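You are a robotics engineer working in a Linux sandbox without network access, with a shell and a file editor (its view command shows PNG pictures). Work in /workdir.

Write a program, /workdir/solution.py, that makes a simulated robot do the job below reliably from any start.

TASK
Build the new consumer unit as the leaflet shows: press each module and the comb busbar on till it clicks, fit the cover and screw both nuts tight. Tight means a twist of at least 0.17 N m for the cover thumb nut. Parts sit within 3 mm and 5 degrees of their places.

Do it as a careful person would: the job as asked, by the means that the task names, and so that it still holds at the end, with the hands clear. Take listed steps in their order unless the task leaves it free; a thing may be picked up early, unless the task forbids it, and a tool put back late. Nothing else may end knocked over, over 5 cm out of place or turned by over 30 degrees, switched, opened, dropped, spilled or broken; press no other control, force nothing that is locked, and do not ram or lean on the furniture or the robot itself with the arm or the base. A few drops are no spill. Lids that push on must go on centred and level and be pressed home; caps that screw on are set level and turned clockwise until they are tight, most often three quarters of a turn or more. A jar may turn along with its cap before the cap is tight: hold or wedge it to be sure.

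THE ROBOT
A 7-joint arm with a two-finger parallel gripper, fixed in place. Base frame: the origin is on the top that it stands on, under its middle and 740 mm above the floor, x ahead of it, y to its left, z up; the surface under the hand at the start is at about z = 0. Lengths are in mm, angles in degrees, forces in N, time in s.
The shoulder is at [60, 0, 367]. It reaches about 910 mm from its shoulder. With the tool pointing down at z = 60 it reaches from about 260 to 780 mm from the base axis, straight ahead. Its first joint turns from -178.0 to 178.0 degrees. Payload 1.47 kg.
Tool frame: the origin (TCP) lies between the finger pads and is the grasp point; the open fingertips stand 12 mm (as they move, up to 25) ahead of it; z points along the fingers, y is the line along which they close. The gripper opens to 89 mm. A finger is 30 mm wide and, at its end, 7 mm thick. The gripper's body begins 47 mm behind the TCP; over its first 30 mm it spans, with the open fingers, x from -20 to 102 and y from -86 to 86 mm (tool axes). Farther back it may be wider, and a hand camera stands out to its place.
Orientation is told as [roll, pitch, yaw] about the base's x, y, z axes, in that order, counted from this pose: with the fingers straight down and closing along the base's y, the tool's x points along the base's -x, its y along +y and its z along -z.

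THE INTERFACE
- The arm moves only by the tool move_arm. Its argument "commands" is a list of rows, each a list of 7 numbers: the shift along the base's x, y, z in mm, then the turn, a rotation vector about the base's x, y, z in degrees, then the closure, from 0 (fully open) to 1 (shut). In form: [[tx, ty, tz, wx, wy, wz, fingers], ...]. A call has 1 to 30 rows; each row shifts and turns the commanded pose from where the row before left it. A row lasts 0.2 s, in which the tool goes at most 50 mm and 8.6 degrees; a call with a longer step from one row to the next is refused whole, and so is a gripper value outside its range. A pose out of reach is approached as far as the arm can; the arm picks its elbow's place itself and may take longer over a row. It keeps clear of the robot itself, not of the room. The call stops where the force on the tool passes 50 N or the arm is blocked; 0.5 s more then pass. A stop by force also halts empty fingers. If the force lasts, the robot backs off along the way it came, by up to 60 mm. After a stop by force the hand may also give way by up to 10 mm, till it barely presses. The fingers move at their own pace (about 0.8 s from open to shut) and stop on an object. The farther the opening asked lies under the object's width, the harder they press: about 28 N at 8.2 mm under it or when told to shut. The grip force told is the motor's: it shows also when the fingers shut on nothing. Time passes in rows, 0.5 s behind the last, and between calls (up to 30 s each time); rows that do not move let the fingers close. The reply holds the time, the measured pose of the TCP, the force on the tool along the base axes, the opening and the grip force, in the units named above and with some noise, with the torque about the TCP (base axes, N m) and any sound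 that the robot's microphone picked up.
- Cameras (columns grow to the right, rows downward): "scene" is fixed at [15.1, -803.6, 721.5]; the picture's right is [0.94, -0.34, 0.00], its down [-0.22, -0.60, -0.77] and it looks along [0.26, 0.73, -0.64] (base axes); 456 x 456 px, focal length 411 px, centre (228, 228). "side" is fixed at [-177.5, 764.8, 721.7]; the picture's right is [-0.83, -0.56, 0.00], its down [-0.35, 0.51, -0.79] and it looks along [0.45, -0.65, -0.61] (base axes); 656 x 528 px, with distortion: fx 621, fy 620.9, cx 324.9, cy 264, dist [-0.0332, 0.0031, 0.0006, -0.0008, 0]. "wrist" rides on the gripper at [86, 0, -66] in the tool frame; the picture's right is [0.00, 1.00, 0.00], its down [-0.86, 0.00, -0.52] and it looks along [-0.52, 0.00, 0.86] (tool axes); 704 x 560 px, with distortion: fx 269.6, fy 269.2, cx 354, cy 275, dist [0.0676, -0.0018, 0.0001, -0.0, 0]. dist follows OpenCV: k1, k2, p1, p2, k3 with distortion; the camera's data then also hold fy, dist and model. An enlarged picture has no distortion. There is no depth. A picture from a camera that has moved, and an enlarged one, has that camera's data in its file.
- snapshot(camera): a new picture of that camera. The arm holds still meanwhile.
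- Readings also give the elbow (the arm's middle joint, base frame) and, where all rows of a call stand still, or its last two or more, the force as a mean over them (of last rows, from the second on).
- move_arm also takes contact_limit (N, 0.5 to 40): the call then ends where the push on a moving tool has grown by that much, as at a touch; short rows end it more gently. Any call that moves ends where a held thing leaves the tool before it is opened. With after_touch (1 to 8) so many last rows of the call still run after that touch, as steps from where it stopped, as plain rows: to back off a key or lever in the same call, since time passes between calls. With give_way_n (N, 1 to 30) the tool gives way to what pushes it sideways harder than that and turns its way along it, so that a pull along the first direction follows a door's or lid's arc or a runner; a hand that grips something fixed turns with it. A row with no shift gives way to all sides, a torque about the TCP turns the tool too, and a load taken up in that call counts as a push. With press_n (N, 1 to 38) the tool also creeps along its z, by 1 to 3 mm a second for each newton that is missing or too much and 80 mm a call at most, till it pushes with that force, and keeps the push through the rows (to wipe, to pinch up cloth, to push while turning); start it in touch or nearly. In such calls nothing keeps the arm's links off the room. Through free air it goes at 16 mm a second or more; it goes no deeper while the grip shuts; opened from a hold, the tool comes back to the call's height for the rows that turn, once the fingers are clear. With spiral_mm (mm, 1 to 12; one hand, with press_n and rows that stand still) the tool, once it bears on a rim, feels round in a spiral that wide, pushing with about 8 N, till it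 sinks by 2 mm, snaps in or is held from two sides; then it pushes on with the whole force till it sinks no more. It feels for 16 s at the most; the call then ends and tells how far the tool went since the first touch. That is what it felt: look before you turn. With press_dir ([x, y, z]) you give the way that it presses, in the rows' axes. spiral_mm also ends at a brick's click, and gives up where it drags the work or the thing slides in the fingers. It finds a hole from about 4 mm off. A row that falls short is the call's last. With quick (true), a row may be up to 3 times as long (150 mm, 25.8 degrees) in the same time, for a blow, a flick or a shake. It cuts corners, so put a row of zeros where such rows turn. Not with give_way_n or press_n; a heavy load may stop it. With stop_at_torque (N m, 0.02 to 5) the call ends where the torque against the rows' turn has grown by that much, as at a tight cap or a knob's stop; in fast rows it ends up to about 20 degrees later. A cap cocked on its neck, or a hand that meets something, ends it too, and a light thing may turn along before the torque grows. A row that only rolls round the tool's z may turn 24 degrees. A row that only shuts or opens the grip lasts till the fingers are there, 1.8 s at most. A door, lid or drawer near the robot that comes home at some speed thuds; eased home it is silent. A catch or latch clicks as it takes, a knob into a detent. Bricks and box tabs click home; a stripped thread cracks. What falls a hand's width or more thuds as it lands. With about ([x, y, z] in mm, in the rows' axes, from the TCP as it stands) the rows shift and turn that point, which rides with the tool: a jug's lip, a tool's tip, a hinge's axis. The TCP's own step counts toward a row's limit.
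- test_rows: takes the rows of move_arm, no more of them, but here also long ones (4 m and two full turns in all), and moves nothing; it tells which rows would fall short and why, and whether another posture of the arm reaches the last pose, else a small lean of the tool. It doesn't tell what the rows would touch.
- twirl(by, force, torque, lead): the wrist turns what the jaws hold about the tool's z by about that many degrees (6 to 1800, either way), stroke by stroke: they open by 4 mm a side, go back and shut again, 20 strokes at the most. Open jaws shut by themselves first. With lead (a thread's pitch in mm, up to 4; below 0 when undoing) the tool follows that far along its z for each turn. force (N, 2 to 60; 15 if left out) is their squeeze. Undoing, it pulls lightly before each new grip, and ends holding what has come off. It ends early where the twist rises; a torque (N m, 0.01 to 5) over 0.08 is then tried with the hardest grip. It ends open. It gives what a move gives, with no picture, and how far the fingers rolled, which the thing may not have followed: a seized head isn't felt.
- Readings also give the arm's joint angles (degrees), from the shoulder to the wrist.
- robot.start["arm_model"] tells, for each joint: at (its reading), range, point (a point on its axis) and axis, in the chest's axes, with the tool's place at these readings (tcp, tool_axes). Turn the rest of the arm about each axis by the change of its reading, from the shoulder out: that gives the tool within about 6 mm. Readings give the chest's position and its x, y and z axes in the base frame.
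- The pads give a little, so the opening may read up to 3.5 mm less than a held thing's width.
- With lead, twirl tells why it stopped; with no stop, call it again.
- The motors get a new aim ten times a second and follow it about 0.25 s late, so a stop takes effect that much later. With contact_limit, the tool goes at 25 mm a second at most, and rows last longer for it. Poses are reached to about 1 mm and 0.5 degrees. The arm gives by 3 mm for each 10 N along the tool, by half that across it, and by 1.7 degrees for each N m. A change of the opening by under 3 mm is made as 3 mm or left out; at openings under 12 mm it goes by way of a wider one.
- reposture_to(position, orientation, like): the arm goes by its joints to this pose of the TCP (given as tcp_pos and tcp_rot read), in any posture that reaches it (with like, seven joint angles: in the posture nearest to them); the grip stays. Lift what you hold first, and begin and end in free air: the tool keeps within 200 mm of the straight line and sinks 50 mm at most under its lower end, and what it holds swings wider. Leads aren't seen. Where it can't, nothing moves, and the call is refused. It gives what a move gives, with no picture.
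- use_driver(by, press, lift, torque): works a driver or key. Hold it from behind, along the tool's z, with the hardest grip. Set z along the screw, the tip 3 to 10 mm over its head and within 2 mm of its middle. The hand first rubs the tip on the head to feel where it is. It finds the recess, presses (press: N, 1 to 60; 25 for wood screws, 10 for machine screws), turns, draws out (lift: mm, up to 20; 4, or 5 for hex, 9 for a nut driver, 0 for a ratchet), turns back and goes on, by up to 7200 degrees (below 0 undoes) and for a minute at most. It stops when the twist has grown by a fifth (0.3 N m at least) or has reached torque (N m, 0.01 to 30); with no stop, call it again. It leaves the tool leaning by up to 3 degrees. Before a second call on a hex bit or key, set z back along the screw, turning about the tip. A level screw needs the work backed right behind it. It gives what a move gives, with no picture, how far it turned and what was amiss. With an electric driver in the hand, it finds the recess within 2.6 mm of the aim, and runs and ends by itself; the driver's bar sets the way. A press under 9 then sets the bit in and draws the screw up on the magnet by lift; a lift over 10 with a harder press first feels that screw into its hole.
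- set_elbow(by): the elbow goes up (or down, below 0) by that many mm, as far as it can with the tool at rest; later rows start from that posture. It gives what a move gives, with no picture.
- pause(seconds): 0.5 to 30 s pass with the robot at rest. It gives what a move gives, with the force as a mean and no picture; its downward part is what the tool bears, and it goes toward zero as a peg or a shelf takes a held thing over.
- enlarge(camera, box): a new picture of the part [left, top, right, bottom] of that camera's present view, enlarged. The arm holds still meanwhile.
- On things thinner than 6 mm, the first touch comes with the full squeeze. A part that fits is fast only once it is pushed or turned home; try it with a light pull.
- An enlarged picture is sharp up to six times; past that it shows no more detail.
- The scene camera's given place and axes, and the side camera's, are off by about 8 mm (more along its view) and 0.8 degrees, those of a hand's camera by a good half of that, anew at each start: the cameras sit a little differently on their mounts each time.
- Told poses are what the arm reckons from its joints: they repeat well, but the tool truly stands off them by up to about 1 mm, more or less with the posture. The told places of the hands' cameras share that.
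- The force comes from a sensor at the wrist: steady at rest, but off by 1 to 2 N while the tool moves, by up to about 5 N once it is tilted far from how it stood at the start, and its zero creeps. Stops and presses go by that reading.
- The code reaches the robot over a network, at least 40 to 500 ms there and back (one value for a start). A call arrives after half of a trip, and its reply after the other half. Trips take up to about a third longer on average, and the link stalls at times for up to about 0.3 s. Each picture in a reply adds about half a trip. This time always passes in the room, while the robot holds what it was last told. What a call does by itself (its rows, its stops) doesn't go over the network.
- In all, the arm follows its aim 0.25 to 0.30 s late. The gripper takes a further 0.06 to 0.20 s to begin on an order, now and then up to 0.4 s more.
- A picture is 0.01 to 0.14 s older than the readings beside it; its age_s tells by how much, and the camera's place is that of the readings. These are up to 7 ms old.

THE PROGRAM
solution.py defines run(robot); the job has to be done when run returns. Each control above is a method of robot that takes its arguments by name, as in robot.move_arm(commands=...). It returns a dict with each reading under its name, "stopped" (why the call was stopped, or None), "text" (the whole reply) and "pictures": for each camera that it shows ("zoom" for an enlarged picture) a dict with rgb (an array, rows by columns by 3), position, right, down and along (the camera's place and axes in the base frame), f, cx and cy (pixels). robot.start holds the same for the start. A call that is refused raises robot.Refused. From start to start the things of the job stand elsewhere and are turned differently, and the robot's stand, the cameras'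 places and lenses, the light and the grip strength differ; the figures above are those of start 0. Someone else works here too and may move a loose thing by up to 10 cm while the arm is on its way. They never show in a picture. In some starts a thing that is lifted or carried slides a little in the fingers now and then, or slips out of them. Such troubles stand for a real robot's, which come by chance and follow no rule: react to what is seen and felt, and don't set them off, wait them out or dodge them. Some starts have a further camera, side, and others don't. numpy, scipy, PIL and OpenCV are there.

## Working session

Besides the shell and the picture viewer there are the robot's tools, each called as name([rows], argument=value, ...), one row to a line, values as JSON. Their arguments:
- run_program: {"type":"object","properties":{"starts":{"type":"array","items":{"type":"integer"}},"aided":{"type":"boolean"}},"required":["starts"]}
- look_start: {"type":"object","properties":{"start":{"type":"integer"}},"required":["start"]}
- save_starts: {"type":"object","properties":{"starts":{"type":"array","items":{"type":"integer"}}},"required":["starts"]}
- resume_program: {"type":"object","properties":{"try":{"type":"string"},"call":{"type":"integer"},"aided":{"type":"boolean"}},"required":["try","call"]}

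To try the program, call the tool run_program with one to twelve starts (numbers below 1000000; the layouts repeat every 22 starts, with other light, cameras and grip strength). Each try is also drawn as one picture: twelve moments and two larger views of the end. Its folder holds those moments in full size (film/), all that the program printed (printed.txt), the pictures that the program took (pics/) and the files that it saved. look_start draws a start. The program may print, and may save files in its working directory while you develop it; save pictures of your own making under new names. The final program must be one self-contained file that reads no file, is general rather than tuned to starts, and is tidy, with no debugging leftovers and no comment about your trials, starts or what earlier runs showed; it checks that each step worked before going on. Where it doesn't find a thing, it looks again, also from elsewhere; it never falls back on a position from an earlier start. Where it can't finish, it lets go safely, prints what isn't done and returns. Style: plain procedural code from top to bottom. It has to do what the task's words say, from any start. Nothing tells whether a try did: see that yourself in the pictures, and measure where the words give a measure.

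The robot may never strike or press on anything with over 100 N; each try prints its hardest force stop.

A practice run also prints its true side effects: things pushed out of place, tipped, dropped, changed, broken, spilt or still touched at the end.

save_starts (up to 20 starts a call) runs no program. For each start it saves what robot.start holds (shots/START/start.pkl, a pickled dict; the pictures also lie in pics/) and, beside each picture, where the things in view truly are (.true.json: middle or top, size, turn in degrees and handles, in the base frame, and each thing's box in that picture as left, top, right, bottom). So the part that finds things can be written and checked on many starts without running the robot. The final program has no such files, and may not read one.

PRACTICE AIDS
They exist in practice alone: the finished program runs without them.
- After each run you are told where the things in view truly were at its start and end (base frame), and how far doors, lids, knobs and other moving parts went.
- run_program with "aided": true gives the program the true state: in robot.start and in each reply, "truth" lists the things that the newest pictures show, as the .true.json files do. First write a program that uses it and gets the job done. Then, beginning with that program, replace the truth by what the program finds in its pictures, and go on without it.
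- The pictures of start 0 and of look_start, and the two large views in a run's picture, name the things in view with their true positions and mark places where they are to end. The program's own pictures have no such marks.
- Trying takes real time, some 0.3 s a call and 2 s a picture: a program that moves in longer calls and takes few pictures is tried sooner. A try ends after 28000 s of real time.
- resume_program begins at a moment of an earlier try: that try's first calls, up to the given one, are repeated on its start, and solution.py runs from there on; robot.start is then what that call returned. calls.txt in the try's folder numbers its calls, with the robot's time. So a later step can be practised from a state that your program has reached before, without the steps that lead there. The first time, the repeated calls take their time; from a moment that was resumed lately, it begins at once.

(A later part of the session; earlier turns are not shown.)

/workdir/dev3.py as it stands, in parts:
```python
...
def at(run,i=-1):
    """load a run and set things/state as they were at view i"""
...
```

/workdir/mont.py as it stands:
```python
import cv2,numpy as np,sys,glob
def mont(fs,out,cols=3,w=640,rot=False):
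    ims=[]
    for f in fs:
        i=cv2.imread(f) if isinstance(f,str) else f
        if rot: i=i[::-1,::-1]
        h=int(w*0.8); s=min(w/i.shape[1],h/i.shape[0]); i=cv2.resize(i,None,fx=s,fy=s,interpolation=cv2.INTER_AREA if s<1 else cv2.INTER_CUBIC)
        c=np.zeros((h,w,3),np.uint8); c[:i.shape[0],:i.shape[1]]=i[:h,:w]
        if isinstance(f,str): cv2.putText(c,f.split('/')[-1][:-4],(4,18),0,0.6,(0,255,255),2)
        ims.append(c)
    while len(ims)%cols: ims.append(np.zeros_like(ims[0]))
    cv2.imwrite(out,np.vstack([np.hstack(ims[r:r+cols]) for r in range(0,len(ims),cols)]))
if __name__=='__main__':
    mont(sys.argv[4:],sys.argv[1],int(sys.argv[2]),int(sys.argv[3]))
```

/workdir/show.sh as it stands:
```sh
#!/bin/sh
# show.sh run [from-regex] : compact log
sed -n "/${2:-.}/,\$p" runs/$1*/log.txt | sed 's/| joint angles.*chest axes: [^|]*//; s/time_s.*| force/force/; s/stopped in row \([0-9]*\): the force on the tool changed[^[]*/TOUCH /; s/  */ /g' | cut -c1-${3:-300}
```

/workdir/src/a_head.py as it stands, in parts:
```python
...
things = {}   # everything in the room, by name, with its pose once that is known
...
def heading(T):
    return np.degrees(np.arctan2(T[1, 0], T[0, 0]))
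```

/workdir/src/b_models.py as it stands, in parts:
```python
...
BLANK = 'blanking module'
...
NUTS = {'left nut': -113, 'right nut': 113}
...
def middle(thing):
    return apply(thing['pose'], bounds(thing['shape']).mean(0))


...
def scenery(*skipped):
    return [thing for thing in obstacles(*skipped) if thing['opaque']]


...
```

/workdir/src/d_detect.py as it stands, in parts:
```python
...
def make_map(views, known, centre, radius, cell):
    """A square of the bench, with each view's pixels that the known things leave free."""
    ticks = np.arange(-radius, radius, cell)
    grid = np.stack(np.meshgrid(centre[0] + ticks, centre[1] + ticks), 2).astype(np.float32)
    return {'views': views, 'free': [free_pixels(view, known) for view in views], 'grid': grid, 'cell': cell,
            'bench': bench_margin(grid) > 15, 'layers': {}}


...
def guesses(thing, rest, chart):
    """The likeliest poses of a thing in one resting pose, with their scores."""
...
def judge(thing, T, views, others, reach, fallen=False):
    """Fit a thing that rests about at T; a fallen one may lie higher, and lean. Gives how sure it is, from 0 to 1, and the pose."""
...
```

run_program(starts=[125,126,127,130,131,121,107,122], aided=true)

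```text
start 125: the program ran to its end; ended at 1296 s after 669 calls; force stops 0; side effects: none; picture: runs/023_start125/film.png
truly, at the start (base frame, mm): consumer unit cover middle [459.0, 165.0, 41.0], turned -6.0 degrees; red isolator switch middle [114.0, 296.0, 18.0], turned 9.0 degrees; earth leakage breaker middle [373.0, -649.0, 18.0], turned 166.0 degrees; purple toggle breaker middle [222.0, -381.0, 46.0], turned -127.0 degrees; blue toggle breaker middle [234.0, 49.0, 46.0], turned -79.0 degrees; orange toggle breaker middle [130.0, -504.0, 46.0], turned -127.0 degrees; yellow toggle breaker middle [204.0, 199.0, 46.0], turned -79.0 degrees; green toggle breaker middle [195.0, -417.0, 46.0], turned -127.0 degrees; grey blanking module middle [225.0, 93.0, 41.0], turned -79.0 degrees; comb busbar middle [416.0, -316.0, 8.0], turned -85.0 degrees; cover thumb nut middle [370.0, -571.0, 11.0], turned -97.0 degrees; cover thumb nut middle [406.0, -505.0, 11.0], turned -129.0 degrees; consumer unit leaflet middle [535.0, -254.0, 133.0], turned -90.0 degrees
truly, at the end (base frame, mm): consumer unit cover middle [310.0, -150.0, 67.0], turned -90.0 degrees; red isolator switch middle [310.0, -78.0, 67.0], turned -90.0 degrees; earth leakage breaker middle [310.0, -114.0, 67.0], turned -90.0 degrees; purple toggle breaker middle [310.0, -141.0, 67.0], turned -90.0 degrees; blue toggle breaker middle [310.0, -159.0, 67.0], turned -90.0 degrees; orange toggle breaker middle [310.0, -177.0, 67.0], turned -90.0 degrees; yellow toggle breaker middle [310.0, -195.0, 67.0], turned -90.0 degrees; green toggle breaker middle [310.0, -213.0, 67.0], turned -90.0 degrees; grey blanking module middle [310.0, -231.0, 62.0], turned -90.0 degrees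; comb busbar middle [270.0, -168.0, 79.0], turned -90.0 degrees; cover thumb nut middle [310.0, -263.0, 104.0], turned -133.0 degrees; cover thumb nut middle [310.0, -37.0, 104.0], turned -154.0 degrees; consumer unit leaflet middle [536.0, -254.0, 133.0], turned -89.0 degrees; grooved block middle [370.0, -400.0, 8.0], turned -90.0 degrees; slotted stand middle [176.0, -442.0, 11.0], turned -127.0 degrees
blanking module: the arm stopped on its way (stopped in row 1: the arm was blocked (arm near the robot's body); the commanded pose is now the measured one)
[639 v126 1296s] cpu 134.53 built 12

start 126: the program ran to its end; ended at 1298 s after 660 calls; force stops 0; side effects: none; picture: runs/023_start126/film.png
truly, at the start (base frame, mm): consumer unit cover middle [476.0, 350.0, 41.0], turned 178.0 degrees; red isolator switch middle [246.0, 415.0, 18.0], turned -63.0 degrees; earth leakage breaker middle [355.0, -487.0, 18.0], turned 5.0 degrees; purple toggle breaker middle [229.0, -257.0, 46.0], turned -106.0 degrees; blue toggle breaker middle [250.0, 159.0, 46.0], turned -90.0 degrees; orange toggle breaker middle [186.0, -404.0, 46.0], turned -106.0 degrees; yellow toggle breaker middle [250.0, 312.0, 46.0], turned -90.0 degrees; green toggle breaker middle [216.0, -300.0, 46.0], turned -106.0 degrees; grey blanking module middle [457.0, 200.0, 9.0], turned 146.0 degrees; comb busbar middle [419.0, -324.0, 8.0], turned -97.0 degrees; cover thumb nut middle [443.0, -239.0, 11.0], turned -89.0 degrees; cover thumb nut middle [556.0, -426.0, 11.0], turned 122.0 degrees; slotted stand middle [250.0, 235.0, 11.0], turned -90.0 degrees
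truly, at the end (base frame, mm): consumer unit cover middle [311.0, -50.0, 67.0], turned -90.0 degrees; red isolator switch middle [310.0, 22.0, 67.0], turned -90.0 degrees; earth leakage breaker middle [310.0, -14.0, 67.0], turned -90.0 degrees; purple toggle breaker middle [310.0, -41.0, 67.0], turned -90.0 degrees; blue toggle breaker middle [310.0, -59.0, 67.0], turned -90.0 degrees; orange toggle breaker middle [310.0, -77.0, 67.0], turned -90.0 degrees; yellow toggle breaker middle [310.0, -95.0, 67.0], turned -90.0 degrees; green toggle breaker middle [310.0, -113.0, 67.0], turned -90.0 degrees; grey blanking module middle [310.0, -131.0, 62.0], turned -90.0 degrees; comb busbar middle [270.0, -68.0, 79.0], turned -90.0 degrees; cover thumb nut middle [310.0, -163.0, 104.0], turned -69.0 degrees; cover thumb nut middle [310.0, 63.0, 104.0], turned 179.0 degrees; grooved block middle [370.0, -300.0, 8.0], turned -90.0 degrees; consumer unit leaflet middle [610.0, -151.0, 133.0], turned -91.0 degrees; slotted stand middle [207.0, -330.0, 11.0], turned -106.0 degrees
isolator: it has moved in the fingers
busbar: it has moved in the fingers
[658 v133 1298s] cpu 139.97 built 12

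start 127: the program ran to its end; ended at 1606 s after 698 calls; force stops 0; side effects: none; picture: runs/023_start127/film.png
truly, at the start (base frame, mm): consumer unit cover middle [490.0, 248.0, 41.0], turned -33.0 degrees; red isolator switch middle [44.0, 338.0, 18.0], turned 177.0 degrees; earth leakage breaker middle [450.0, -555.0, 18.0], turned 156.0 degrees; purple toggle breaker middle [103.0, -319.0, 46.0], turned -75.0 degrees; blue toggle breaker middle [232.0, 102.0, 46.0], turned -85.0 degrees; orange toggle breaker middle [142.0, -467.0, 46.0], turned -75.0 degrees; yellow toggle breaker middle [218.0, 254.0, 46.0], turned -85.0 degrees; green toggle breaker middle [114.0, -363.0, 46.0], turned -75.0 degrees; grey blanking module middle [228.0, 147.0, 41.0], turned -85.0 degrees; comb busbar middle [389.0, -341.0, 8.0], turned -103.0 degrees; cover thumb nut middle [249.0, -516.0, 11.0], turned -150.0 degrees; cover thumb nut middle [315.0, -633.0, 11.0], turned 63.0 degrees; consumer unit leaflet middle [565.0, -190.0, 133.0], turned -91.0 degrees; slotted stand middle [225.0, 178.0, 11.0], turned -85.0 degrees
truly, at the end (base frame, mm): consumer unit cover middle [261.0, -100.0, 67.0], turned -90.0 degrees; red isolator switch middle [260.0, -28.0, 67.0], turned -90.0 degrees; earth leakage breaker middle [260.0, -64.0, 67.0], turned -90.0 degrees; purple toggle breaker middle [260.0, -91.0, 67.0], turned -90.0 degrees; blue toggle breaker middle [260.0, -109.0, 67.0], turned -90.0 degrees; orange toggle breaker middle [260.0, -127.0, 67.0], turned -90.0 degrees; yellow toggle breaker middle [260.0, -145.0, 67.0], turned -90.0 degrees; green toggle breaker middle [260.0, -163.0, 67.0], turned -89.0 degrees; grey blanking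 module middle [260.0, -181.0, 62.0], turned -90.0 degrees; comb busbar middle [220.0, -118.0, 79.0], turned -90.0 degrees; cover thumb nut middle [260.0, -213.0, 104.0], turned -130.0 degrees; cover thumb nut middle [260.0, 13.0, 104.0], turned 68.0 degrees; grooved block middle [320.0, -350.0, 8.0], turned -90.0 degrees; consumer unit leaflet middle [565.0, -190.0, 133.0], turned -91.0 degrees; slotted stand middle [122.0, -393.0, 11.0], turned -75.0 degrees
[677 v146 1606s] cpu 255.09 built 12

start 130: the program ran to its end; ended at 1229 s after 584 calls; force stops 0; side effects: none; picture: runs/023_start130/film.png
truly, at the start (base frame, mm): consumer unit cover middle [489.0, 157.0, 41.0], turned 146.0 degrees; red isolator switch middle [225.0, 238.0, 46.0], turned -94.0 degrees; earth leakage breaker middle [430.0, -459.0, 18.0], turned 85.0 degrees; purple toggle breaker middle [251.0, -351.0, 46.0], turned -104.0 degrees; blue toggle breaker middle [218.0, 139.0, 46.0], turned -94.0 degrees; orange toggle breaker middle [213.0, -499.0, 46.0], turned -104.0 degrees; yellow toggle breaker middle [229.0, 291.0, 46.0], turned -94.0 degrees; green toggle breaker middle [240.0, -395.0, 46.0], turned -104.0 degrees; grey blanking module middle [221.0, 184.0, 41.0], turned -94.0 degrees; comb busbar middle [428.0, -186.0, 8.0], turned -73.0 degrees; cover thumb nut middle [348.0, -568.0, 11.0], turned -79.0 degrees; cover thumb nut middle [419.0, -604.0, 11.0], turned -15.0 degrees; slotted stand middle [224.0, 215.0, 11.0], turned -94.0 degrees
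truly, at the end (base frame, mm): consumer unit cover middle [310.0, -100.0, 67.0], turned -90.0 degrees; red isolator switch middle [310.0, -28.0, 67.0], turned -90.0 degrees; earth leakage breaker middle [310.0, -64.0, 67.0], turned -90.0 degrees; purple toggle breaker middle [310.0, -91.0, 67.0], turned -90.0 degrees; blue toggle breaker middle [310.0, -109.0, 67.0], turned -90.0 degrees; orange toggle breaker middle [310.0, -127.0, 67.0], turned -90.0 degrees; yellow toggle breaker middle [310.0, -145.0, 67.0], turned -90.0 degrees; green toggle breaker middle [310.0, -163.0, 67.0], turned -90.0 degrees; grey blanking module middle [310.0, -181.0, 62.0], turned -90.0 degrees; comb busbar middle [270.0, -118.0, 79.0], turned -90.0 degrees; cover thumb nut middle [310.0, 13.0, 104.0], turned -41.0 degrees; cover thumb nut middle [310.0, -213.0, 104.0], turned -58.0 degrees; grooved block middle [370.0, -350.0, 8.0], turned -90.0 degrees; slotted stand middle [232.0, -425.0, 11.0], turned -104.0 degrees; consumer unit leaflet middle [597.0, -253.0, 133.0], turned -88.0 degrees
isolator: it has moved in the fingers
yellow breaker: it slipped out of the fingers
[579 v124 1229s] cpu 134.50 built 12

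start 131: the program ran to its end; ended at 1543 s after 617 calls; force stops 0; side effects: none; picture: runs/023_start131/film.png
truly, at the start (base frame, mm): consumer unit cover middle [545.0, 95.0, 41.0], turned -8.0 degrees; red isolator switch middle [315.0, 330.0, 18.0], turned 147.0 degrees; earth leakage breaker middle [392.0, -671.0, 18.0], turned 10.0 degrees; purple toggle breaker middle [144.0, -375.0, 46.0], turned -72.0 degrees; blue toggle breaker middle [239.0, 48.0, 46.0], turned -92.0 degrees; orange toggle breaker middle [191.0, -521.0, 46.0], turned -72.0 degrees; yellow toggle breaker middle [244.0, 201.0, 46.0], turned -92.0 degrees; green toggle breaker middle [158.0, -418.0, 46.0], turned -72.0 degrees; grey blanking module middle [241.0, 93.0, 41.0], turned -92.0 degrees; comb busbar middle [307.0, -450.0, 8.0], turned 106.0 degrees; cover thumb nut middle [440.0, -376.0, 11.0], turned -128.0 degrees; cover thumb nut middle [448.0, -519.0, 11.0], turned -13.0 degrees; slotted stand middle [242.0, 125.0, 11.0], turned -92.0 degrees
truly, at the end (base frame, mm): consumer unit cover middle [310.0, -150.0, 67.0], turned -90.0 degrees; red isolator switch middle [310.0, -78.0, 67.0], turned -90.0 degrees; earth leakage breaker middle [310.0, -114.0, 67.0], turned -90.0 degrees; purple toggle breaker middle [310.0, -141.0, 67.0], turned -90.0 degrees; blue toggle breaker middle [310.0, -159.0, 67.0], turned -90.0 degrees; orange toggle breaker middle [310.0, -177.0, 67.0], turned -91.0 degrees; yellow toggle breaker middle [310.0, -195.0, 67.0], turned -90.0 degrees; green toggle breaker middle [310.0, -213.0, 67.0], turned -90.0 degrees; grey blanking module middle [310.0, -231.0, 62.0], turned -90.0 degrees; comb busbar middle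 [270.0, -168.0, 79.0], turned -90.0 degrees; cover thumb nut middle [310.0, -37.0, 104.0], turned -115.0 degrees; cover thumb nut middle [310.0, -263.0, 104.0], turned -91.0 degrees; grooved block middle [370.0, -400.0, 8.0], turned -90.0 degrees; slotted stand middle [167.0, -447.0, 11.0], turned -72.0 degrees; consumer unit leaflet middle [601.0, -301.0, 133.0], turned -83.0 degrees
isolator: it slipped out of the fingers
earth leakage breaker: it has moved in the fingers
purple breaker: it slipped out of the fingers
purple breaker: it slipped out of the fingers
blue breaker: it has moved in the fingers
blanking module: it has moved in the fingers
[615 v133 1543s] cpu 142.35 built 12

start 121: the program ran to its end; ended at 1464 s after 714 calls; force stops 0; side effects: none; picture: runs/023_start121/film.png
truly, at the start (base frame, mm): consumer unit cover middle [473.0, 704.0, 41.0], turned 104.0 degrees; red isolator switch middle [146.0, 565.0, 46.0], turned -58.0 degrees; earth leakage breaker middle [167.0, -104.0, 18.0], turned -96.0 degrees; purple toggle breaker middle [246.0, 100.0, 46.0], turned -86.0 degrees; blue toggle breaker middle [198.0, 481.0, 46.0], turned -58.0 degrees; orange toggle breaker middle [257.0, -52.0, 46.0], turned -86.0 degrees; yellow toggle breaker middle [117.0, 611.0, 46.0], turned -58.0 degrees; green toggle breaker middle [249.0, 55.0, 46.0], turned -86.0 degrees; grey blanking module middle [188.0, 734.0, 9.0], turned -18.0 degrees; comb busbar middle [395.0, -78.0, 8.0], turned 34.0 degrees; cover thumb nut middle [430.0, 264.0, 11.0], turned 14.0 degrees; cover thumb nut middle [404.0, -157.0, 11.0], turned -136.0 degrees; consumer unit leaflet middle [589.0, 254.0, 133.0], turned -81.0 degrees; grooved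 block middle [370.0, 50.0, 8.0], turned -90.0 degrees
truly, at the end (base frame, mm): consumer unit cover middle [309.0, 299.0, 67.0], turned -90.0 degrees; red isolator switch middle [310.0, 372.0, 67.0], turned -90.0 degrees; earth leakage breaker middle [310.0, 336.0, 67.0], turned -90.0 degrees; purple toggle breaker middle [310.0, 309.0, 67.0], turned -90.0 degrees; blue toggle breaker middle [310.0, 291.0, 67.0], turned -90.0 degrees; orange toggle breaker middle [310.0, 273.0, 67.0], turned -90.0 degrees; yellow toggle breaker middle [310.0, 255.0, 67.0], turned -90.0 degrees; green toggle breaker middle [310.0, 237.0, 67.0], turned -90.0 degrees; grey blanking module middle [310.0, 219.0, 62.0], turned -90.0 degrees; comb busbar middle [270.0, 282.0, 79.0], turned -91.0 degrees; cover thumb nut middle [310.0, 187.0, 104.0], turned -67.0 degrees; cover thumb nut middle [310.0, 413.0, 104.0], turned -21.0 degrees; grooved block middle [370.0, 50.0, 8.0], turned -90.0 degrees; consumer unit leaflet middle [589.0, 254.0, 133.0], turned -81.0 degrees; slotted stand middle [251.0, 24.0, 11.0], turned -86.0 degrees; slotted stand middle [158.0, 546.0, 11.0], turned -58.0 degrees
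blanking module: it didn't click
[702 v135 1464s] cpu 145.38 built 12

start 107: the program ran to its end; ended at 1494 s after 674 calls; force stops 0; side effects: none; picture: runs/023_start107/film.png
truly, at the start (base frame, mm): consumer unit cover middle [548.0, 182.0, 41.0], turned 76.0 degrees; red isolator switch middle [239.0, 103.0, 46.0], turned -88.0 degrees; earth leakage breaker middle [254.0, -666.0, 18.0], turned -75.0 degrees; purple toggle breaker middle [124.0, -362.0, 46.0], turned -72.0 degrees; blue toggle breaker middle [242.0, 4.0, 46.0], turned -88.0 degrees; orange toggle breaker middle [171.0, -507.0, 46.0], turned -72.0 degrees; yellow toggle breaker middle [238.0, 157.0, 46.0], turned -88.0 degrees; green toggle breaker middle [138.0, -405.0, 46.0], turned -72.0 degrees; grey blanking module middle [360.0, 160.0, 9.0], turned -60.0 degrees; comb busbar middle [438.0, -325.0, 8.0], turned 88.0 degrees; cover thumb nut middle [420.0, -596.0, 11.0], turned -11.0 degrees; cover thumb nut middle [376.0, -676.0, 11.0], turned -150.0 degrees; consumer unit leaflet middle [578.0, -373.0, 133.0], turned -96.0 degrees; slotted stand middle [240.0, 80.0, 11.0], turned -88.0 degrees
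truly, at the end (base frame, mm): consumer unit cover middle [310.0, -200.0, 67.0], turned -90.0 degrees; red isolator switch middle [310.0, -128.0, 67.0], turned -90.0 degrees; earth leakage breaker middle [310.0, -164.0, 67.0], turned -90.0 degrees; purple toggle breaker middle [310.0, -191.0, 67.0], turned -90.0 degrees; blue toggle breaker middle [310.0, -209.0, 67.0], turned -90.0 degrees; orange toggle breaker middle [310.0, -227.0, 67.0], turned -90.0 degrees; yellow toggle breaker middle [310.0, -245.0, 67.0], turned -90.0 degrees; green toggle breaker middle [310.0, -263.0, 67.0], turned -90.0 degrees; grey blanking module middle [310.0, -281.0, 62.0], turned -90.0 degrees; comb busbar middle [270.0, -218.0, 79.0], turned -90.0 degrees; cover thumb nut middle [310.0, -87.0, 104.0], turned 25.0 degrees; cover thumb nut middle [310.0, -313.0, 104.0], turned 85.0 degrees; grooved block middle [370.0, -450.0, 8.0], turned -90.0 degrees; slotted stand middle [147.0, -434.0, 11.0], turned -72.0 degrees; consumer unit leaflet middle [578.0, -373.0, 133.0], turned -96.0 degrees
earth leakage breaker: it met something on its way down to the bench
orange breaker: it isn't where it was
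right nut: it met something on its way down to the bench
right nut: it met something on its way down to the bench
[670 v148 1494s] cpu 193.76 built 12

start 122: the program ran to its end; ended at 1054 s after 582 calls; force stops 0; side effects: none; picture: runs/023_start122/film.png
truly, at the start (base frame, mm): consumer unit cover middle [444.0, 532.0, 41.0], turned 99.0 degrees; red isolator switch middle [168.0, 406.0, 46.0], turned -123.0 degrees; earth leakage breaker middle [458.0, -225.0, 18.0], turned -7.0 degrees; purple toggle breaker middle [279.0, -54.0, 46.0], turned -91.0 degrees; blue toggle breaker middle [114.0, 323.0, 46.0], turned -123.0 degrees; orange toggle breaker middle [277.0, -207.0, 46.0], turned -91.0 degrees; yellow toggle breaker middle [198.0, 451.0, 46.0], turned -123.0 degrees; green toggle breaker middle [278.0, -99.0, 46.0], turned -91.0 degrees; grey blanking module middle [203.0, 609.0, 9.0], turned 28.0 degrees; comb busbar middle [406.0, -82.0, 19.0], turned -93.0 degrees; cover thumb nut middle [377.0, -179.0, 11.0], turned -83.0 degrees; cover thumb nut middle [158.0, -209.0, 11.0], turned -109.0 degrees; slotted stand middle [156.0, 387.0, 11.0], turned -123.0 degrees
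truly, at the end (base frame, mm): consumer unit cover middle [444.0, 532.0, 41.0], turned 99.0 degrees; red isolator switch middle [310.0, 272.0, 67.0], turned -90.0 degrees; earth leakage breaker middle [310.0, 236.0, 67.0], turned -90.0 degrees; purple toggle breaker middle [310.0, 209.0, 67.0], turned -90.0 degrees; blue toggle breaker middle [299.0, -368.0, 38.0], turned 31.0 degrees; orange toggle breaker middle [277.0, -207.0, 46.0], turned -91.0 degrees; yellow toggle breaker middle [199.0, 452.0, 46.0], turned -123.0 degrees; green toggle breaker middle [278.0, -99.0, 46.0], turned -91.0 degrees; grey blanking module middle [203.0, 609.0, 9.0], turned 28.0 degrees; comb busbar middle [406.0, -82.0, 19.0], turned -93.0 degrees; cover thumb nut middle [377.0, -179.0, 11.0], turned -83.0 degrees; cover thumb nut middle [158.0, -209.0, 11.0], turned -109.0 degrees; slotted stand middle [278.0, -130.0, 11.0], turned -91.0 degrees; grooved block middle [406.0, -82.0, 8.0], turned -93.0 degrees
isolator: it has moved in the fingers
purple breaker: it has moved in the fingers
Stopped, since the blue breaker can't be fitted. Not fitted: blue breaker, orange breaker, yellow breaker, green breaker, blanking module, busbar, cover, left nut, right nut.
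[581 v105 1054s] cpu 150.82 built 3
```

```bash
cd /workdir; ./show.sh 023_start122 "===== blue" 170 | grep -E "find|plan|TROUBLE|fallen" | head -40; ./show.sh 023_start122 . 150 | head -22
```

```text
[232 v51 413s] find blue bre [115.7 322.9 44.6] yaw -124 up [-0. -0. 1.] 0.63
[232 v51 413s] plan False 17.60 37.60 [ 0. -2.1 53.1] [-0. 0.3 -1. ] [ 30. 499.9 0. ]
[261 v55 461s] find blue bre [ 30.5 500.9 34.7] yaw 180 up [ 0. -0. 1.] 0.70
[261 v55 461s] plan False 45.00 65.00 [ 0. 0. 72.2] [ 0. 0. -1.] [ 60. 559.9 0. ]
[288 v59 508s] find blue bre [ 61.4 560. 35. ] yaw 150 up [-0. -0. 1.] 0.75
[288 v59 508s] plan False 17.60 37.60 [ 0. 0. 53.4] [ 0. 0. -1.] [ 29.9 589.9 0. ]
[313 v63 554s] find blue bre [ 29.8 591.1 34.5] yaw 150 up [-0. -0. 1.] 0.75
[313 v63 554s] plan False 17.60 37.60 [ 0. -4. 52.3] [-0. 0.5 -0.9] [ 479.9 -249.9 0. ]
[342 v67 610s] find blue bre [ 480.9 -248.8 34.7] yaw 60 up [-0. 0. 1.] 0.73
[342 v67 610s] plan False 17.60 37.60 [ 0. 0. 53.4] [ 0. 0. -1.] [ 359.9 -339.9 0. ]
[363 v71 652s] find blue bre [ 359.5 -339.1 35. ] yaw 30 up [0. 0. 1.] 0.79
[363 v71 652s] plan False 45.00 65.00 [ 0. 0. 72.2] [ 0. 0. -1.] [ 240. -369.9 0. ]
[384 v75 691s] find blue bre [ 239.5 -371. 34.3] yaw -0 up [0. 0. 1.] 0.77
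[384 v75 691s] plan False 17.60 37.60 [ 0. -2.1 53.1] [-0. 0.3 -1. ] [ 90. -339.9 0. ]
[409 v79 736s] find blue bre [ 92.5 -339.4 34.6] yaw -0 up [-0. 0. 1.] 0.73
[409 v79 736s] plan False 45.00 65.00 [-4.7 -0. 74.1] [ 0.3 0. -1. ] [ 29.9 -369.9 0. ]
[432 v83 779s] find blue bre [ 29.5 -370.6 34.5] yaw 29 up [0. 0. 1.] 0.72
[432 v83 779s] plan False 17.60 37.60 [ 0. 0. 53.4] [ 0. 0. -1.] [ 539.9 -190.1 0. ]
[458 v87 826s] find blue bre [ 541.2 -191.6 34.5] yaw 119 up [0. 0. 1.] 0.68
[458 v87 826s] plan False 45.00 65.00 [ 0. 0. 72.2] [ 0. 0. -1.] [ 569.9 -310. 0. ]
[483 v91 873s] find blue bre [ 570.2 -308.7 34.2] yaw 90 up [-0. 0. 1.] 0.71
[483 v91 873s] plan False 17.60 37.60 [ 0. -10.3 50.9] [ 0. 0.3 -1. ] [ 479.9 -340. 0. ]
[506 v95 917s] find blue bre [ 481. -341.2 33.9] yaw 90 up [-0. 0. 1.] 0.72
[506 v95 917s] plan False 45.00 65.00 [ 0. 0. 72.2] [ 0. 0. -1.] [ 419.9 -280. 0. ]
[529 v99 960s] find blue bre [ 421.7 -280.2 36.9] yaw 90 up [0. 0. 1.] 0.69
[529 v99 960s] plan False 17.60 37.60 [ 0. 0. 53.4] [ 0. 0. -1.] [ 599.9 -219.9 0. ]
[556 v103 1006s] find blue bre [ 599.8 -217. 35.6] yaw 59 up [-0. 0. 1.] 0.71
[556 v103 1006s] plan False 17.60 37.60 [-0. 5.7 51.1] [ 0. -0.7 -0.7] [ 299.9 -369.9 0. ]
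[17 v7 25s] find unit [303.9 207.8 47.9] yaw -90 up [-0. -0. 1.] 0.46
[17 v7 25s] find leaflet [551.8 143.5 124.5] yaw -84 up [-0. 0.9 0.5] 0.68
[17 v7 25s] find cover [436.5 536.7 41.6] yaw 99 up [-0. 0. 1.] 0.67
[30 v13 54s] find unit [312.6 202.5 41.9] yaw -90 up [-0. -0. 1.] 0.50
[30 v13 54s] calibration [0.68, 0.59] [ 6. 4.6 -2.4] [-0.4 -0.6 0.5] [310.9 200.1 -2.2] -90.78
[30 v13 54s] find leaflet [556.9 137.2 124.7] yaw -85 up [-0. 0.9 0.5] 0.75
[30 v13 54s] find cover [444.8 531.6 40.6] yaw 99 up [-0. 0. 1.] 0.71
[30 v13 54s] find isolator [167.5 407.8 45.1] yaw -124 up [0. 0. 1.] 0.62
[30 v13 54s] find earth le [ 461. -225.5 17.9] yaw 135 up [ 1. 0. -0.] 0.64
[30 v13 54s] find purple b [278.1 -48.2 45.1] yaw -91 up [-0. -0. 1.] 0.56
[30 v13 54s] find blue bre [112.1 325.4 45.1] yaw -124 up [0. 0. 1.] 0.54
[30 v13 54s] find orange b [ 281.1 -204.5 45.2] yaw -91 up [-0. 0. 1.] 0.62
[30 v13 54s] find yellow b [197.3 452.8 37.5] yaw -124 up [0. 0. 1.] 0.46
[30 v13 54s] find green br [281.4 -93.8 45.2] yaw -92 up [-0. -0. 1.] 0.52
[30 v13 54s] find blanking [206.1 609.2 8.9] yaw -163 up [1. 0. 0.] 0.72
[30 v13 54s] find busbar [408.5 -79.1 19.2] yaw -93 up [0. 0. 1.] 0.66
[30 v13 54s] find left nut [ 162.7 -206.2 10.1] yaw 45 up [-0. 0. 1.] 0.62
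[30 v13 54s] find right nu [ 379.9 -175.8 10.1] yaw 157 up [-0. -0. 1.] 0.50
[30 v13 54s] wall 440
[30 v13 54s] ===== isolator
[34 v15 91s] find isolator [170.4 405.5 44.7] yaw -124 up [-0. -0. 1.] 0.71
[34 v15 91s] plan True 45.00 65.00 [ 0. 0. 72.2] [ 0. 0. -1.] [311.9 272.1 26.9]
```

```bash
cd /workdir; for r in 125 107; do echo "== $r"; grep -B7 -A3 -E "TROUBLE" runs/023_start$r/log.txt | sed 's/  */ /g' | cut -c1-170; done
```

```text
== 125
[393 v81 625s] seated 0.94 [0.1 0.5 0.1] [ 0.1 -0. -0.1]
[393 v81 625s] ===== blanking module
[397 v83 632s] find blanking [224.2 92.9 40.9] yaw 101 up [-0. -0. 1.] 0.69
[397 v83 632s] plan True 45.00 65.00 [ 8.5 0. 72.2] [ 0. 0. -1.] [ 309.2 -230.4 29.2]
[402 v84 642s] hover blanking [224.4 92.7 40.8] yaw -79 up [-0. -0. 1.] 0.63 [0.2 0.1]
[407 v84 652s] grip 44.80 24.40 [-1.5, 0.2, 3.3]
[414 v84 661s] STOP move_arm stopped in row 1: the arm was blocked (arm near the robot's body); the commanded pose is now the measured one [374.2, 55.0, 227.8] 44.80
[414 v84 661s] TROUBLE blanking module the arm stopped on its way (stopped in row 1: the arm was blocked (arm near the robot's body); the commanded pose is now the measur
[416 v85 662s] in hand 0.94 [-1.2 -0.2 -0. ] [ 0. -0.3 -0.1]
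[416 v85 662s] plan True 45.00 65.00 [ 9.7 0.1 72. ] [ 0. 0. -1.] [ 309.2 -230.4 29.2]
[428 v86 679s] in hand 0.94 [ 0.3 0.2 -0. ] [ 0. -0.1 0.1]
== 107
[79 v21 167s] ===== earth leakage breaker
[84 v23 177s] find earth le [ 253.8 -666.4 17.8] yaw 54 up [ 1. 0. -0.] 0.78
[84 v23 177s] plan False 45.00 65.00 [19.3 0. 75.7] [-0.7 -0. -0.7] [ 210.1 -550.1 0. ]
[87 v24 184s] hover earth le [ 253. -666.6 17.8] yaw 43 up [ 1. 0. -0.] 0.87 [0.9 0.4]
[96 v24 199s] grip 44.90 25.20 [-0.1, 0.2, -0.2]
[101 v25 206s] in hand 0.91 [ 0. 0. -0.6] [ 0. -0.1 -0.1]
[106 v25 215s] reach TOUCH 33.55
[107 v25 217s] TROUBLE earth leakage breaker it met something on its way down to the bench
[109 v26 218s] in hand 0.88 [-0.1 0.1 0.1] [-0.2 -0. 0.3]
[109 v26 218s] plan False 45.00 65.00 [18.3 -0.2 75.7] [-0.7 -0. -0.7] [ 90. -579.9 0. ]
[112 v27 223s] loose 0.43 0.43
--
[276 v57 496s] reach TOUCH 3.94
[276 v57 496s] put 0.02
[283 v59 506s] find orange b [359.2 321.2 37. ] yaw 90 up [ 0. -0. 1.] 0.30
[287 v61 515s] find orange b [359.1 321.2 36.9] yaw 90 up [ 0. -0. 1.] 0.31
[287 v61 515s] fallen orange b [472.6 223.1 50.5] yaw -15 up [0.2 0.1 1. ] 0.51
[287 v61 515s] plan True 45.00 65.00 [ 8.5 0. 83.7] [ 0. 0. -1.] [ 310.2 -227. 29.3]
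[290 v62 530s] hover orange b [473.3 221.7 50.5] yaw -18 up [0.2 0.1 1. ] 0.05 [1.9 3.2]
[290 v62 530s] TROUBLE orange breaker it isn't where it was
[295 v64 538s] find orange b [364.9 321. 43.1] yaw 90 up [ 0. -1. -0.] 0.48
[300 v66 549s] find orange b [487.5 221.3 50.5] yaw -14 up [0.2 0.1 1. ] 0.20
[300 v66 549s] fallen orange b [337.7 416.3 71.4] yaw -169 up [0. 1. 0.] 0.23
--
[602 v134 1225s] fallen right nu [ 375.6 -676.8 9.6] yaw -96 up [ 0.1 -0. 1. ] 0.58
[602 v134 1225s] plan False 25.00 45.00 [-0. -5.1 34.8] [ 0. 0.3 -1. ] [ 240. -520. 0.]
[605 v135 1232s] hover right nu [ 375.8 -677. 9.6] yaw -96 up [ 0.1 -0. 1. ] 0.73 [0.3 0.1]
[608 v135 1240s] grip 25.10 27.10 [-0.7, 0.3, 1.0]
[612 v136 1246s] loose 0.69 0.74
[612 v136 1246s] in hand 0.69 [-0.2 0.1 -0.4] [-0.1 -0.1 0. ]
[616 v136 1254s] reach TOUCH 20.14
[617 v136 1257s] TROUBLE right nut it met something on its way down to the bench
[619 v137 1258s] loose 0.70 0.74
[619 v137 1258s] in hand 0.70 [-0.3 -0.1 -0.4] [-0. 0. 0.]
[619 v137 1258s] plan False 25.00 45.00 [-0.1 -5.8 34. ] [-0. 0.3 -1. ] [ 120. -550. 0.]
[621 v138 1262s] loose 0.67 0.72
[621 v138 1262s] in hand 0.67 [-0.3 -0.1 0.1] [ 0. 0. -0.]
[623 v138 1268s] reach TOUCH 19.83
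[624 v138 1271s] TROUBLE right nut it met something on its way down to the bench
[626 v139 1272s] loose 0.67 0.74
[626 v139 1272s] in hand 0.67 [ 0. 0.1 -0. ] [ 0. 0. -0.]
[626 v139 1272s] plan False 25.00 45.00 [-0.1 -6.2 34.1] [-0. 0.3 -1. ] [ 270. -430. 0.]
```

```bash
cd /workdir; ./show.sh 023_start107 "===== orange" 150 | grep -E "find|plan|TROUBLE|fallen|hover|put|=====" | head -40; cat crop.py; cat > t3.py <<'E'
from dev3 import *
V,t=at('023_start107',59)
for n,x in things.items():
    if 'stand' in n: print(n,x['pose'][:3,3],heading(x['pose']),x['shape'])
print([(x['centre'],x['yaw'],x['size']) for a,x in t if a=='stand'])
E
python3 t3.py; python3 crop.py 023_start107 "orange breaker" 58,59,60,61 0 60
```

```text
[251 v51 444s] ===== orange breaker
[255 v53 450s] find orange b [362. 157. 8.7] yaw -17 up [-1. 0. 0.] 0.45
[259 v55 459s] find orange b [362.2 157.2 8.5] yaw 141 up [ 1. -0. 0.] 0.44
[259 v55 459s] fallen orange b [362. 157.2 8.2] yaw 139 up [ 1. -0. 0.] 0.44
[259 v55 459s] plan False 45.00 65.00 [19.3 0. 70.4] [-1. 0. -0.3] [359.9 320. 0. ]
[262 v56 468s] hover orange b [362.2 156.9 8.5] yaw 134 up [ 1. -0. 0.] 0.43 [0.3 0.2]
[276 v57 496s] put 0.02
[283 v59 506s] find orange b [359.2 321.2 37. ] yaw 90 up [ 0. -0. 1.] 0.30
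[287 v61 515s] find orange b [359.1 321.2 36.9] yaw 90 up [ 0. -0. 1.] 0.31
[287 v61 515s] fallen orange b [472.6 223.1 50.5] yaw -15 up [0.2 0.1 1. ] 0.51
[287 v61 515s] plan True 45.00 65.00 [ 8.5 0. 83.7] [ 0. 0. -1.] [ 310.2 -227. 29.3]
[290 v62 530s] hover orange b [473.3 221.7 50.5] yaw -18 up [0.2 0.1 1. ] 0.05 [1.9 3.2]
[290 v62 530s] TROUBLE orange breaker it isn't where it was
[295 v64 538s] find orange b [364.9 321. 43.1] yaw 90 up [ 0. -1. -0.] 0.48
[300 v66 549s] find orange b [487.5 221.3 50.5] yaw -14 up [0.2 0.1 1. ] 0.20
[300 v66 549s] fallen orange b [337.7 416.3 71.4] yaw -169 up [0. 1. 0.] 0.23
[317 v74 581s] find leaflet [ 558.8 -371.3 132.7] yaw -96 up [-0. 0.9 0.5] 0.79
[317 v74 581s] find cover [548.3 181.9 43.5] yaw 77 up [0. 0. 1.] 0.77
[317 v74 581s] find orange b [ 171.1 -508.2 45.1] yaw 109 up [-0. 0. 1.] 0.47
[317 v74 581s] find yellow b [237.6 157.9 44.9] yaw -88 up [-0. 0. 1.] 0.61
[317 v74 581s] find green br [ 137.8 -405.4 45. ] yaw -72 up [0. 0. 1.] 0.65
[317 v74 581s] find blanking [359.1 321.6 32.8] yaw 90 up [ 0. -0. 1.] 0.73
[317 v74 581s] find busbar [ 437.8 -324.8 7.5] yaw 88 up [-0. 0.5 0.9] 0.80
[317 v74 581s] find left nut [ 420.5 -596.2 10.1] yaw -112 up [0. 0. 1.] 0.64
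[317 v74 581s] find right nu [ 376.6 -677. 10.1] yaw -120 up [0. 0. 1.] 0.47
[321 v76 616s] find orange b [ 169.9 -507. 45. ] yaw -71 up [-0. -0. 1.] 0.74
[321 v76 616s] plan True 45.00 65.00 [ 8.5 0. 72.2] [ 0. 0. -1.] [ 310.2 -227. 29.3]
[324 v77 622s] hover orange b [ 170.4 -507.7 45. ] yaw -71 up [-0. -0. 1.] 0.72 [0.9 0.2]
[353 v82 668s] ===== yellow breaker
[357 v84 676s] find yellow b [237.3 156.9 45. ] yaw -88 up [-0. 0. 1.] 0.77
[357 v84 676s] plan True 45.00 65.00 [ 8.5 0. 72.2] [ 0. 0. -1.] [ 310.2 -245. 29.4]
[360 v85 684s] hover yellow b [237.7 157. 45. ] yaw -88 up [-0. -0. 1.] 0.73 [0.3 0.1]
[393 v90 737s] ===== green breaker
[397 v92 742s] find green br [ 137.4 -404.6 44.9] yaw -72 up [-0. 0. 1.] 0.65
[397 v92 742s] plan True 45.00 65.00 [ 8.5 0. 72.2] [ 0. 0. -1.] [ 310.2 -263. 29.4]
[400 v93 749s] hover green br [ 137.4 -404.8 44.9] yaw -72 up [-0. -0. 1.] 0.69 [0.2 0.2]
[432 v98 797s] ===== blanking module
[437 v100 806s] find blanking [358.8 321.3 32.8] yaw 90 up [-0. -0. 1.] 0.78
[437 v100 806s] plan True 45.00 65.00 [ 8.5 0. 72.2] [ 0. 0. -1.] [ 310.3 -281. 29.4]
[440 v101 811s] hover blanking [358.7 321.5 32.8] yaw 90 up [-0. 0. 1.] 0.86 [0.2 0.2]
import sys; sys.path.insert(0,'/workdir')
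from dev3 import *
# crop.py RUN name v1,v2,.. [wire] [margin]
d=os.path.basename(glob.glob(f'runs/{sys.argv[1]}*')[0]); V,t=loadrun(d); ims=[]
name=[n for n in things if n.startswith(sys.argv[2])][0]
for i in eval('['+sys.argv[3]+']'):
    v=V[i]; state['mount']=v['mount']; P=v['poses'][name]; th=dict(things[name],pose=P)
    mg=float(sys.argv[5]) if len(sys.argv)>5 else 15
    uv=project(v['K'],camera_of(v),apply(th['pose'],corners(th['shape']))); c=(uv.min(0)+uv.max(0))/2; r=np.ptp(uv,axis=0).max()/2+mg
    M=np.array([[250/r,0,250-c[0]*250/r],[0,250/r,200-c[1]*250/r]])
    im=cv2.warpAffine(np.clip(v['image']*1.3,0,255).astype(np.uint8)[...,::-1],M,(500,400),flags=cv2.INTER_CUBIC)
    if len(sys.argv)>4 and sys.argv[4]=='1':
        e=visible_edges(v,camera_of(v),th['shape'],P,v['hand'],1.5)
        for p in project(v['K'],camera_of(v),apply(P,e[0])): cv2.circle(im,tuple(int(x) for x in M@[*p,1]),1,(255,0,255),-1)
    cv2.putText(im,str(i),(4,18),0,0.6,(0,255,255),2); ims.append(im)
mont(ims,'v/a.png',min(4,len(ims)),500 if len(ims)<4 else 420)
stand of the isolator [238.05 158.87   0.29] -88.19752910182576 [[-24.   -51.     0.   178.58  51.    22.     1.     0.  ]]
stand of the purple breaker [ 123.94 -362.4     0.  ] -71.87248540253488 [[-24.   -51.     0.    69.64  51.    22.     1.     0.  ]]
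[([147.0, -435.0, 11.0], -72.0, [198.0, 100.0, 22.0]), ([240.0, 80.0, 11.0], -88.0, [198.0, 100.0, 22.0])]
```

View /workdir/v/a.png

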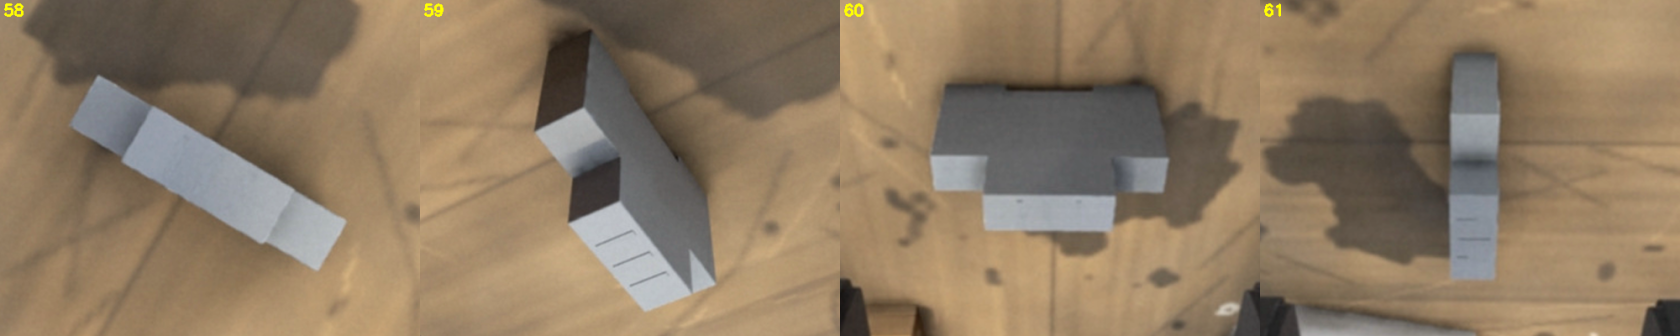

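```bash
cd /workdir; ./show.sh 023_start107 . 150 | head -20; cat > t3.py <<'E'
from dev3 import *
import dev3
V,t=at('023_start107',14)
part=things['orange breaker']; print(part['pose'])
for n in list(things):
    if 'stand' in n or n=='wall': del things[n]
for n in ['orange breaker','yellow breaker','green breaker',BLANK,'busbar','block',*NUTS]: things[n]['pose']=None
chart=make_map(V[:8],scenery(part),(250,0),900,3)
for rest in part['rests']:
    for sc,T in guesses(part,rest,chart):
        if sc>-3:
            s,T2=judge(part,T,V[:8],scenery(part),6); print(round(sc,1),middle(dict(part,pose=T)).round(),round(heading(T)),T[2,:3].round(1),round(s,2),middle(dict(part,pose=T2)).round(),round(heading(T2)))
E
python3 t3.py
```

```text
[18 v7 32s] find unit [ 309.2 -202.6 52.6] yaw -90 up [0. 0. 1.] 0.59
[18 v7 32s] find leaflet [ 555.7 -376.2 135.1] yaw -97 up [-0. 0.9 0.5] 0.78
[18 v7 32s] find cover [550.8 177.8 43.9] yaw 76 up [0. 0. 1.] 0.76
[31 v13 59s] find unit [ 309.2 -200. 55.5] yaw -90 up [0. 0. 1.] 0.62
[31 v13 59s] calibration [0.8, 0.65] [-1.6 -4.6 1.3] [-0.1 0.1 -0.6] [ 310.1 -200. 0.2] -89.87
[31 v13 59s] find leaflet [ 559. -371.5 132.7] yaw -96 up [-0. 0.9 0.5] 0.80
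[31 v13 59s] find cover [548.3 181.7 43.7] yaw 77 up [0. 0. 1.] 0.77
[31 v13 59s] find isolator [239.3 103.6 44.9] yaw -88 up [-0. 0. 1.] 0.64
[31 v13 59s] find earth le [ 254.5 -667.1 17.8] yaw 125 up [1. 0. 0.] 0.66
[31 v13 59s] find purple b [ 123.7 -362.3 44.9] yaw -72 up [0. 0. 1.] 0.71
[31 v13 59s] find blue bre [242.7 4.2 45. ] yaw -88 up [-0. 0. 1.] 0.62
[31 v13 59s] find orange b [362.5 157.2 8.7] yaw 119 up [1. 0. 0.] 0.46
[31 v13 59s] find yellow b [237.8 158. 44.9] yaw -88 up [-0. 0. 1.] 0.59
[31 v13 59s] find green br [ 137.7 -405.4 44.9] yaw -72 up [0. 0. 1.] 0.66
[31 v13 59s] find blanking [ 28.7 -856.5 32.9] yaw -90 up [ 0. -0. -1.] 0.21
[31 v13 59s] find busbar [ 437.7 -325.1 7.6] yaw 88 up [-0. 0.5 0.9] 0.80
[31 v13 59s] find left nut [ 420.6 -596.1 10.1] yaw -120 up [0. 0. 1.] 0.67
[31 v13 59s] find right nu [ 376.7 -676.7 10.1] yaw -120 up [0. 0. 1.] 0.47
[31 v13 59s] wall 440
[31 v13 59s] find block [ 370.5 -450.7 8. ] yaw -90 up [ 0. -0. 1.] 0.72
[[ -0.01  -0.86   0.52 343.3 ]
 [  0.01  -0.52  -0.86 188.9 ]
 [  1.     0.     0.01   8.17]
 [  0.     0.     0.     1.  ]]
17.3 [ 166. -504.   45.] -60 [0. 0. 1.] 0.35 [ 169. -503.   45.] -61
17.1 [ 178. -504.   45.] 112 [0. 0. 1.] 0.35 [ 177. -508.   45.] 109
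16.4 [  28. -858.   45.] -98 [0. 0. 1.] 0.16 [  28. -855.   45.] -93
16.0 [  -8. -876.   45.] 90 [0. 0. 1.] 0.15 [ -11. -873.   45.] 89
11.5 [364. 156.   9.] 120 [1. 0. 0.] 0.46 [363. 157.   9.] 120
11.4 [226. 120.   9.] 53 [1. 0. 0.] 0.21 [227. 120.   9.] -49
10.0 [244. 120.   9.] 128 [1. 0. 0.] 0.21 [243. 120.   9.] 27
9.8 [358. 168.   9.] -105 [1. 0. 0.] 0.15 [357. 167.   9.] -139
11.8 [358. 156.   9.] -60 [-1.  0.  0.] 0.45 [362. 157.   9.] -64
10.9 [220. 138.   9.] -112 [-1.  0.  0.] 0.18 [217. 137.   9.] 41
10.4 [238. 126.   9.] 0 [-1.  0.  0.] 0.2 [241. 127.   9.] -52
9.5 [370. 180.   9.] 135 [-1.  0.  0.] 0.17 [369. 181.   9.] -137
17.0 [ 166. -504.   37.] -60 [0. 0. 1.] 0.28 [ 170. -504.   37.] -60
16.2 [  28. -864.   37.] -98 [0. 0. 1.] 0.12 [  29. -861.   37.] -92
15.9 [ -20. -882.   37.] -83 [0. 0. 1.] 0.24 [ -24. -891.   37.] -90
15.5 [  -8. -882.   37.] 90 [0. 0. 1.] 0.16 [ -11. -881.   37.] 90
16.3 [-80. 234.  43.] 7 [0. 1. 0.] 0.18 [-80. 234.  43.] 5
15.7 [ -74. -870.   43.] -8 [0. 1. 0.] 0.24 [ -72. -877.   43.] -2
13.7 [ -44. -876.   43.] 22 [0. 1. 0.] 0.24 [ -45. -880.   43.] 25
13.7 [ -62. -840.   43.] 53 [0. 1. 0.] 0.17 [ -63. -843.   43.] 47
16.4 [-80. 234.  43.] -173 [ 0. -1.  0.] 0.15 [-81. 233.  43.] -174
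14.9 [  -8. -852.   43.] -165 [ 0. -1.  0.] 0.19 [  -8. -853.   43.] -169
14.8 [ -50. -882.   43.] 180 [ 0. -1.  0.] 0.29 [ -43. -877.   43.] -170
14.7 [  22. -852.   43.] -158 [ 0. -1.  0.] 0.13 [  20. -852.   43.] -159
9.6 [ -32. -870.   36.] 82 [ 0.  -0.7 -0.7] 0.09 [ -29. -870.   36.] 79
9.4 [ -86. -828.   36.] 0 [ 0.  -0.7 -0.7] 0.12 [ -85. -824.   36.] 0
9.0 [ -44. -864.   36.] -90 [ 0.  -0.7 -0.7] 0.1 [ -44. -862.   36.] -90
8.5 [-80. 234.  36.] -165 [ 0.  -0.7 -0.7] 0.15 [-78. 233.  36.] -168
10.9 [ -80. -840.   34.] 7 [ 0.  -0.3 -1. ] 0.13 [ -81. -836.   34.] 11
10.8 [ -44. -858.   34.] 98 [ 0.  -0.3 -1. ] 0.12 [ -44. -856.   34.] 91
10.0 [  10. -852.   34.] 75 [ 0.  -0.3 -1. ] 0.11 [  11. -855.   34.] 69
9.8 [-80. 264.  34.] -8 [ 0.  -0.3 -1. ] 0.13 [-84. 259.  34.] -9
11.6 [ -86. -834.   37.] 180 [ 0.   0.7 -0.7] 0.14 [ -86. -832.   37.] -179
11.0 [ -38. -858.   37.] 105 [ 0.   0.7 -0.7] 0.12 [ -38. -856.   37.] 106
10.4 [ -32. -858.   37.] -112 [ 0.   0.7 -0.7] 0.13 [ -29. -860.   37.] -111
9.9 [-80. 396.  37.] 158 [ 0.   0.7 -0.7] 0.14 [-77. 397.  37.] 159
```

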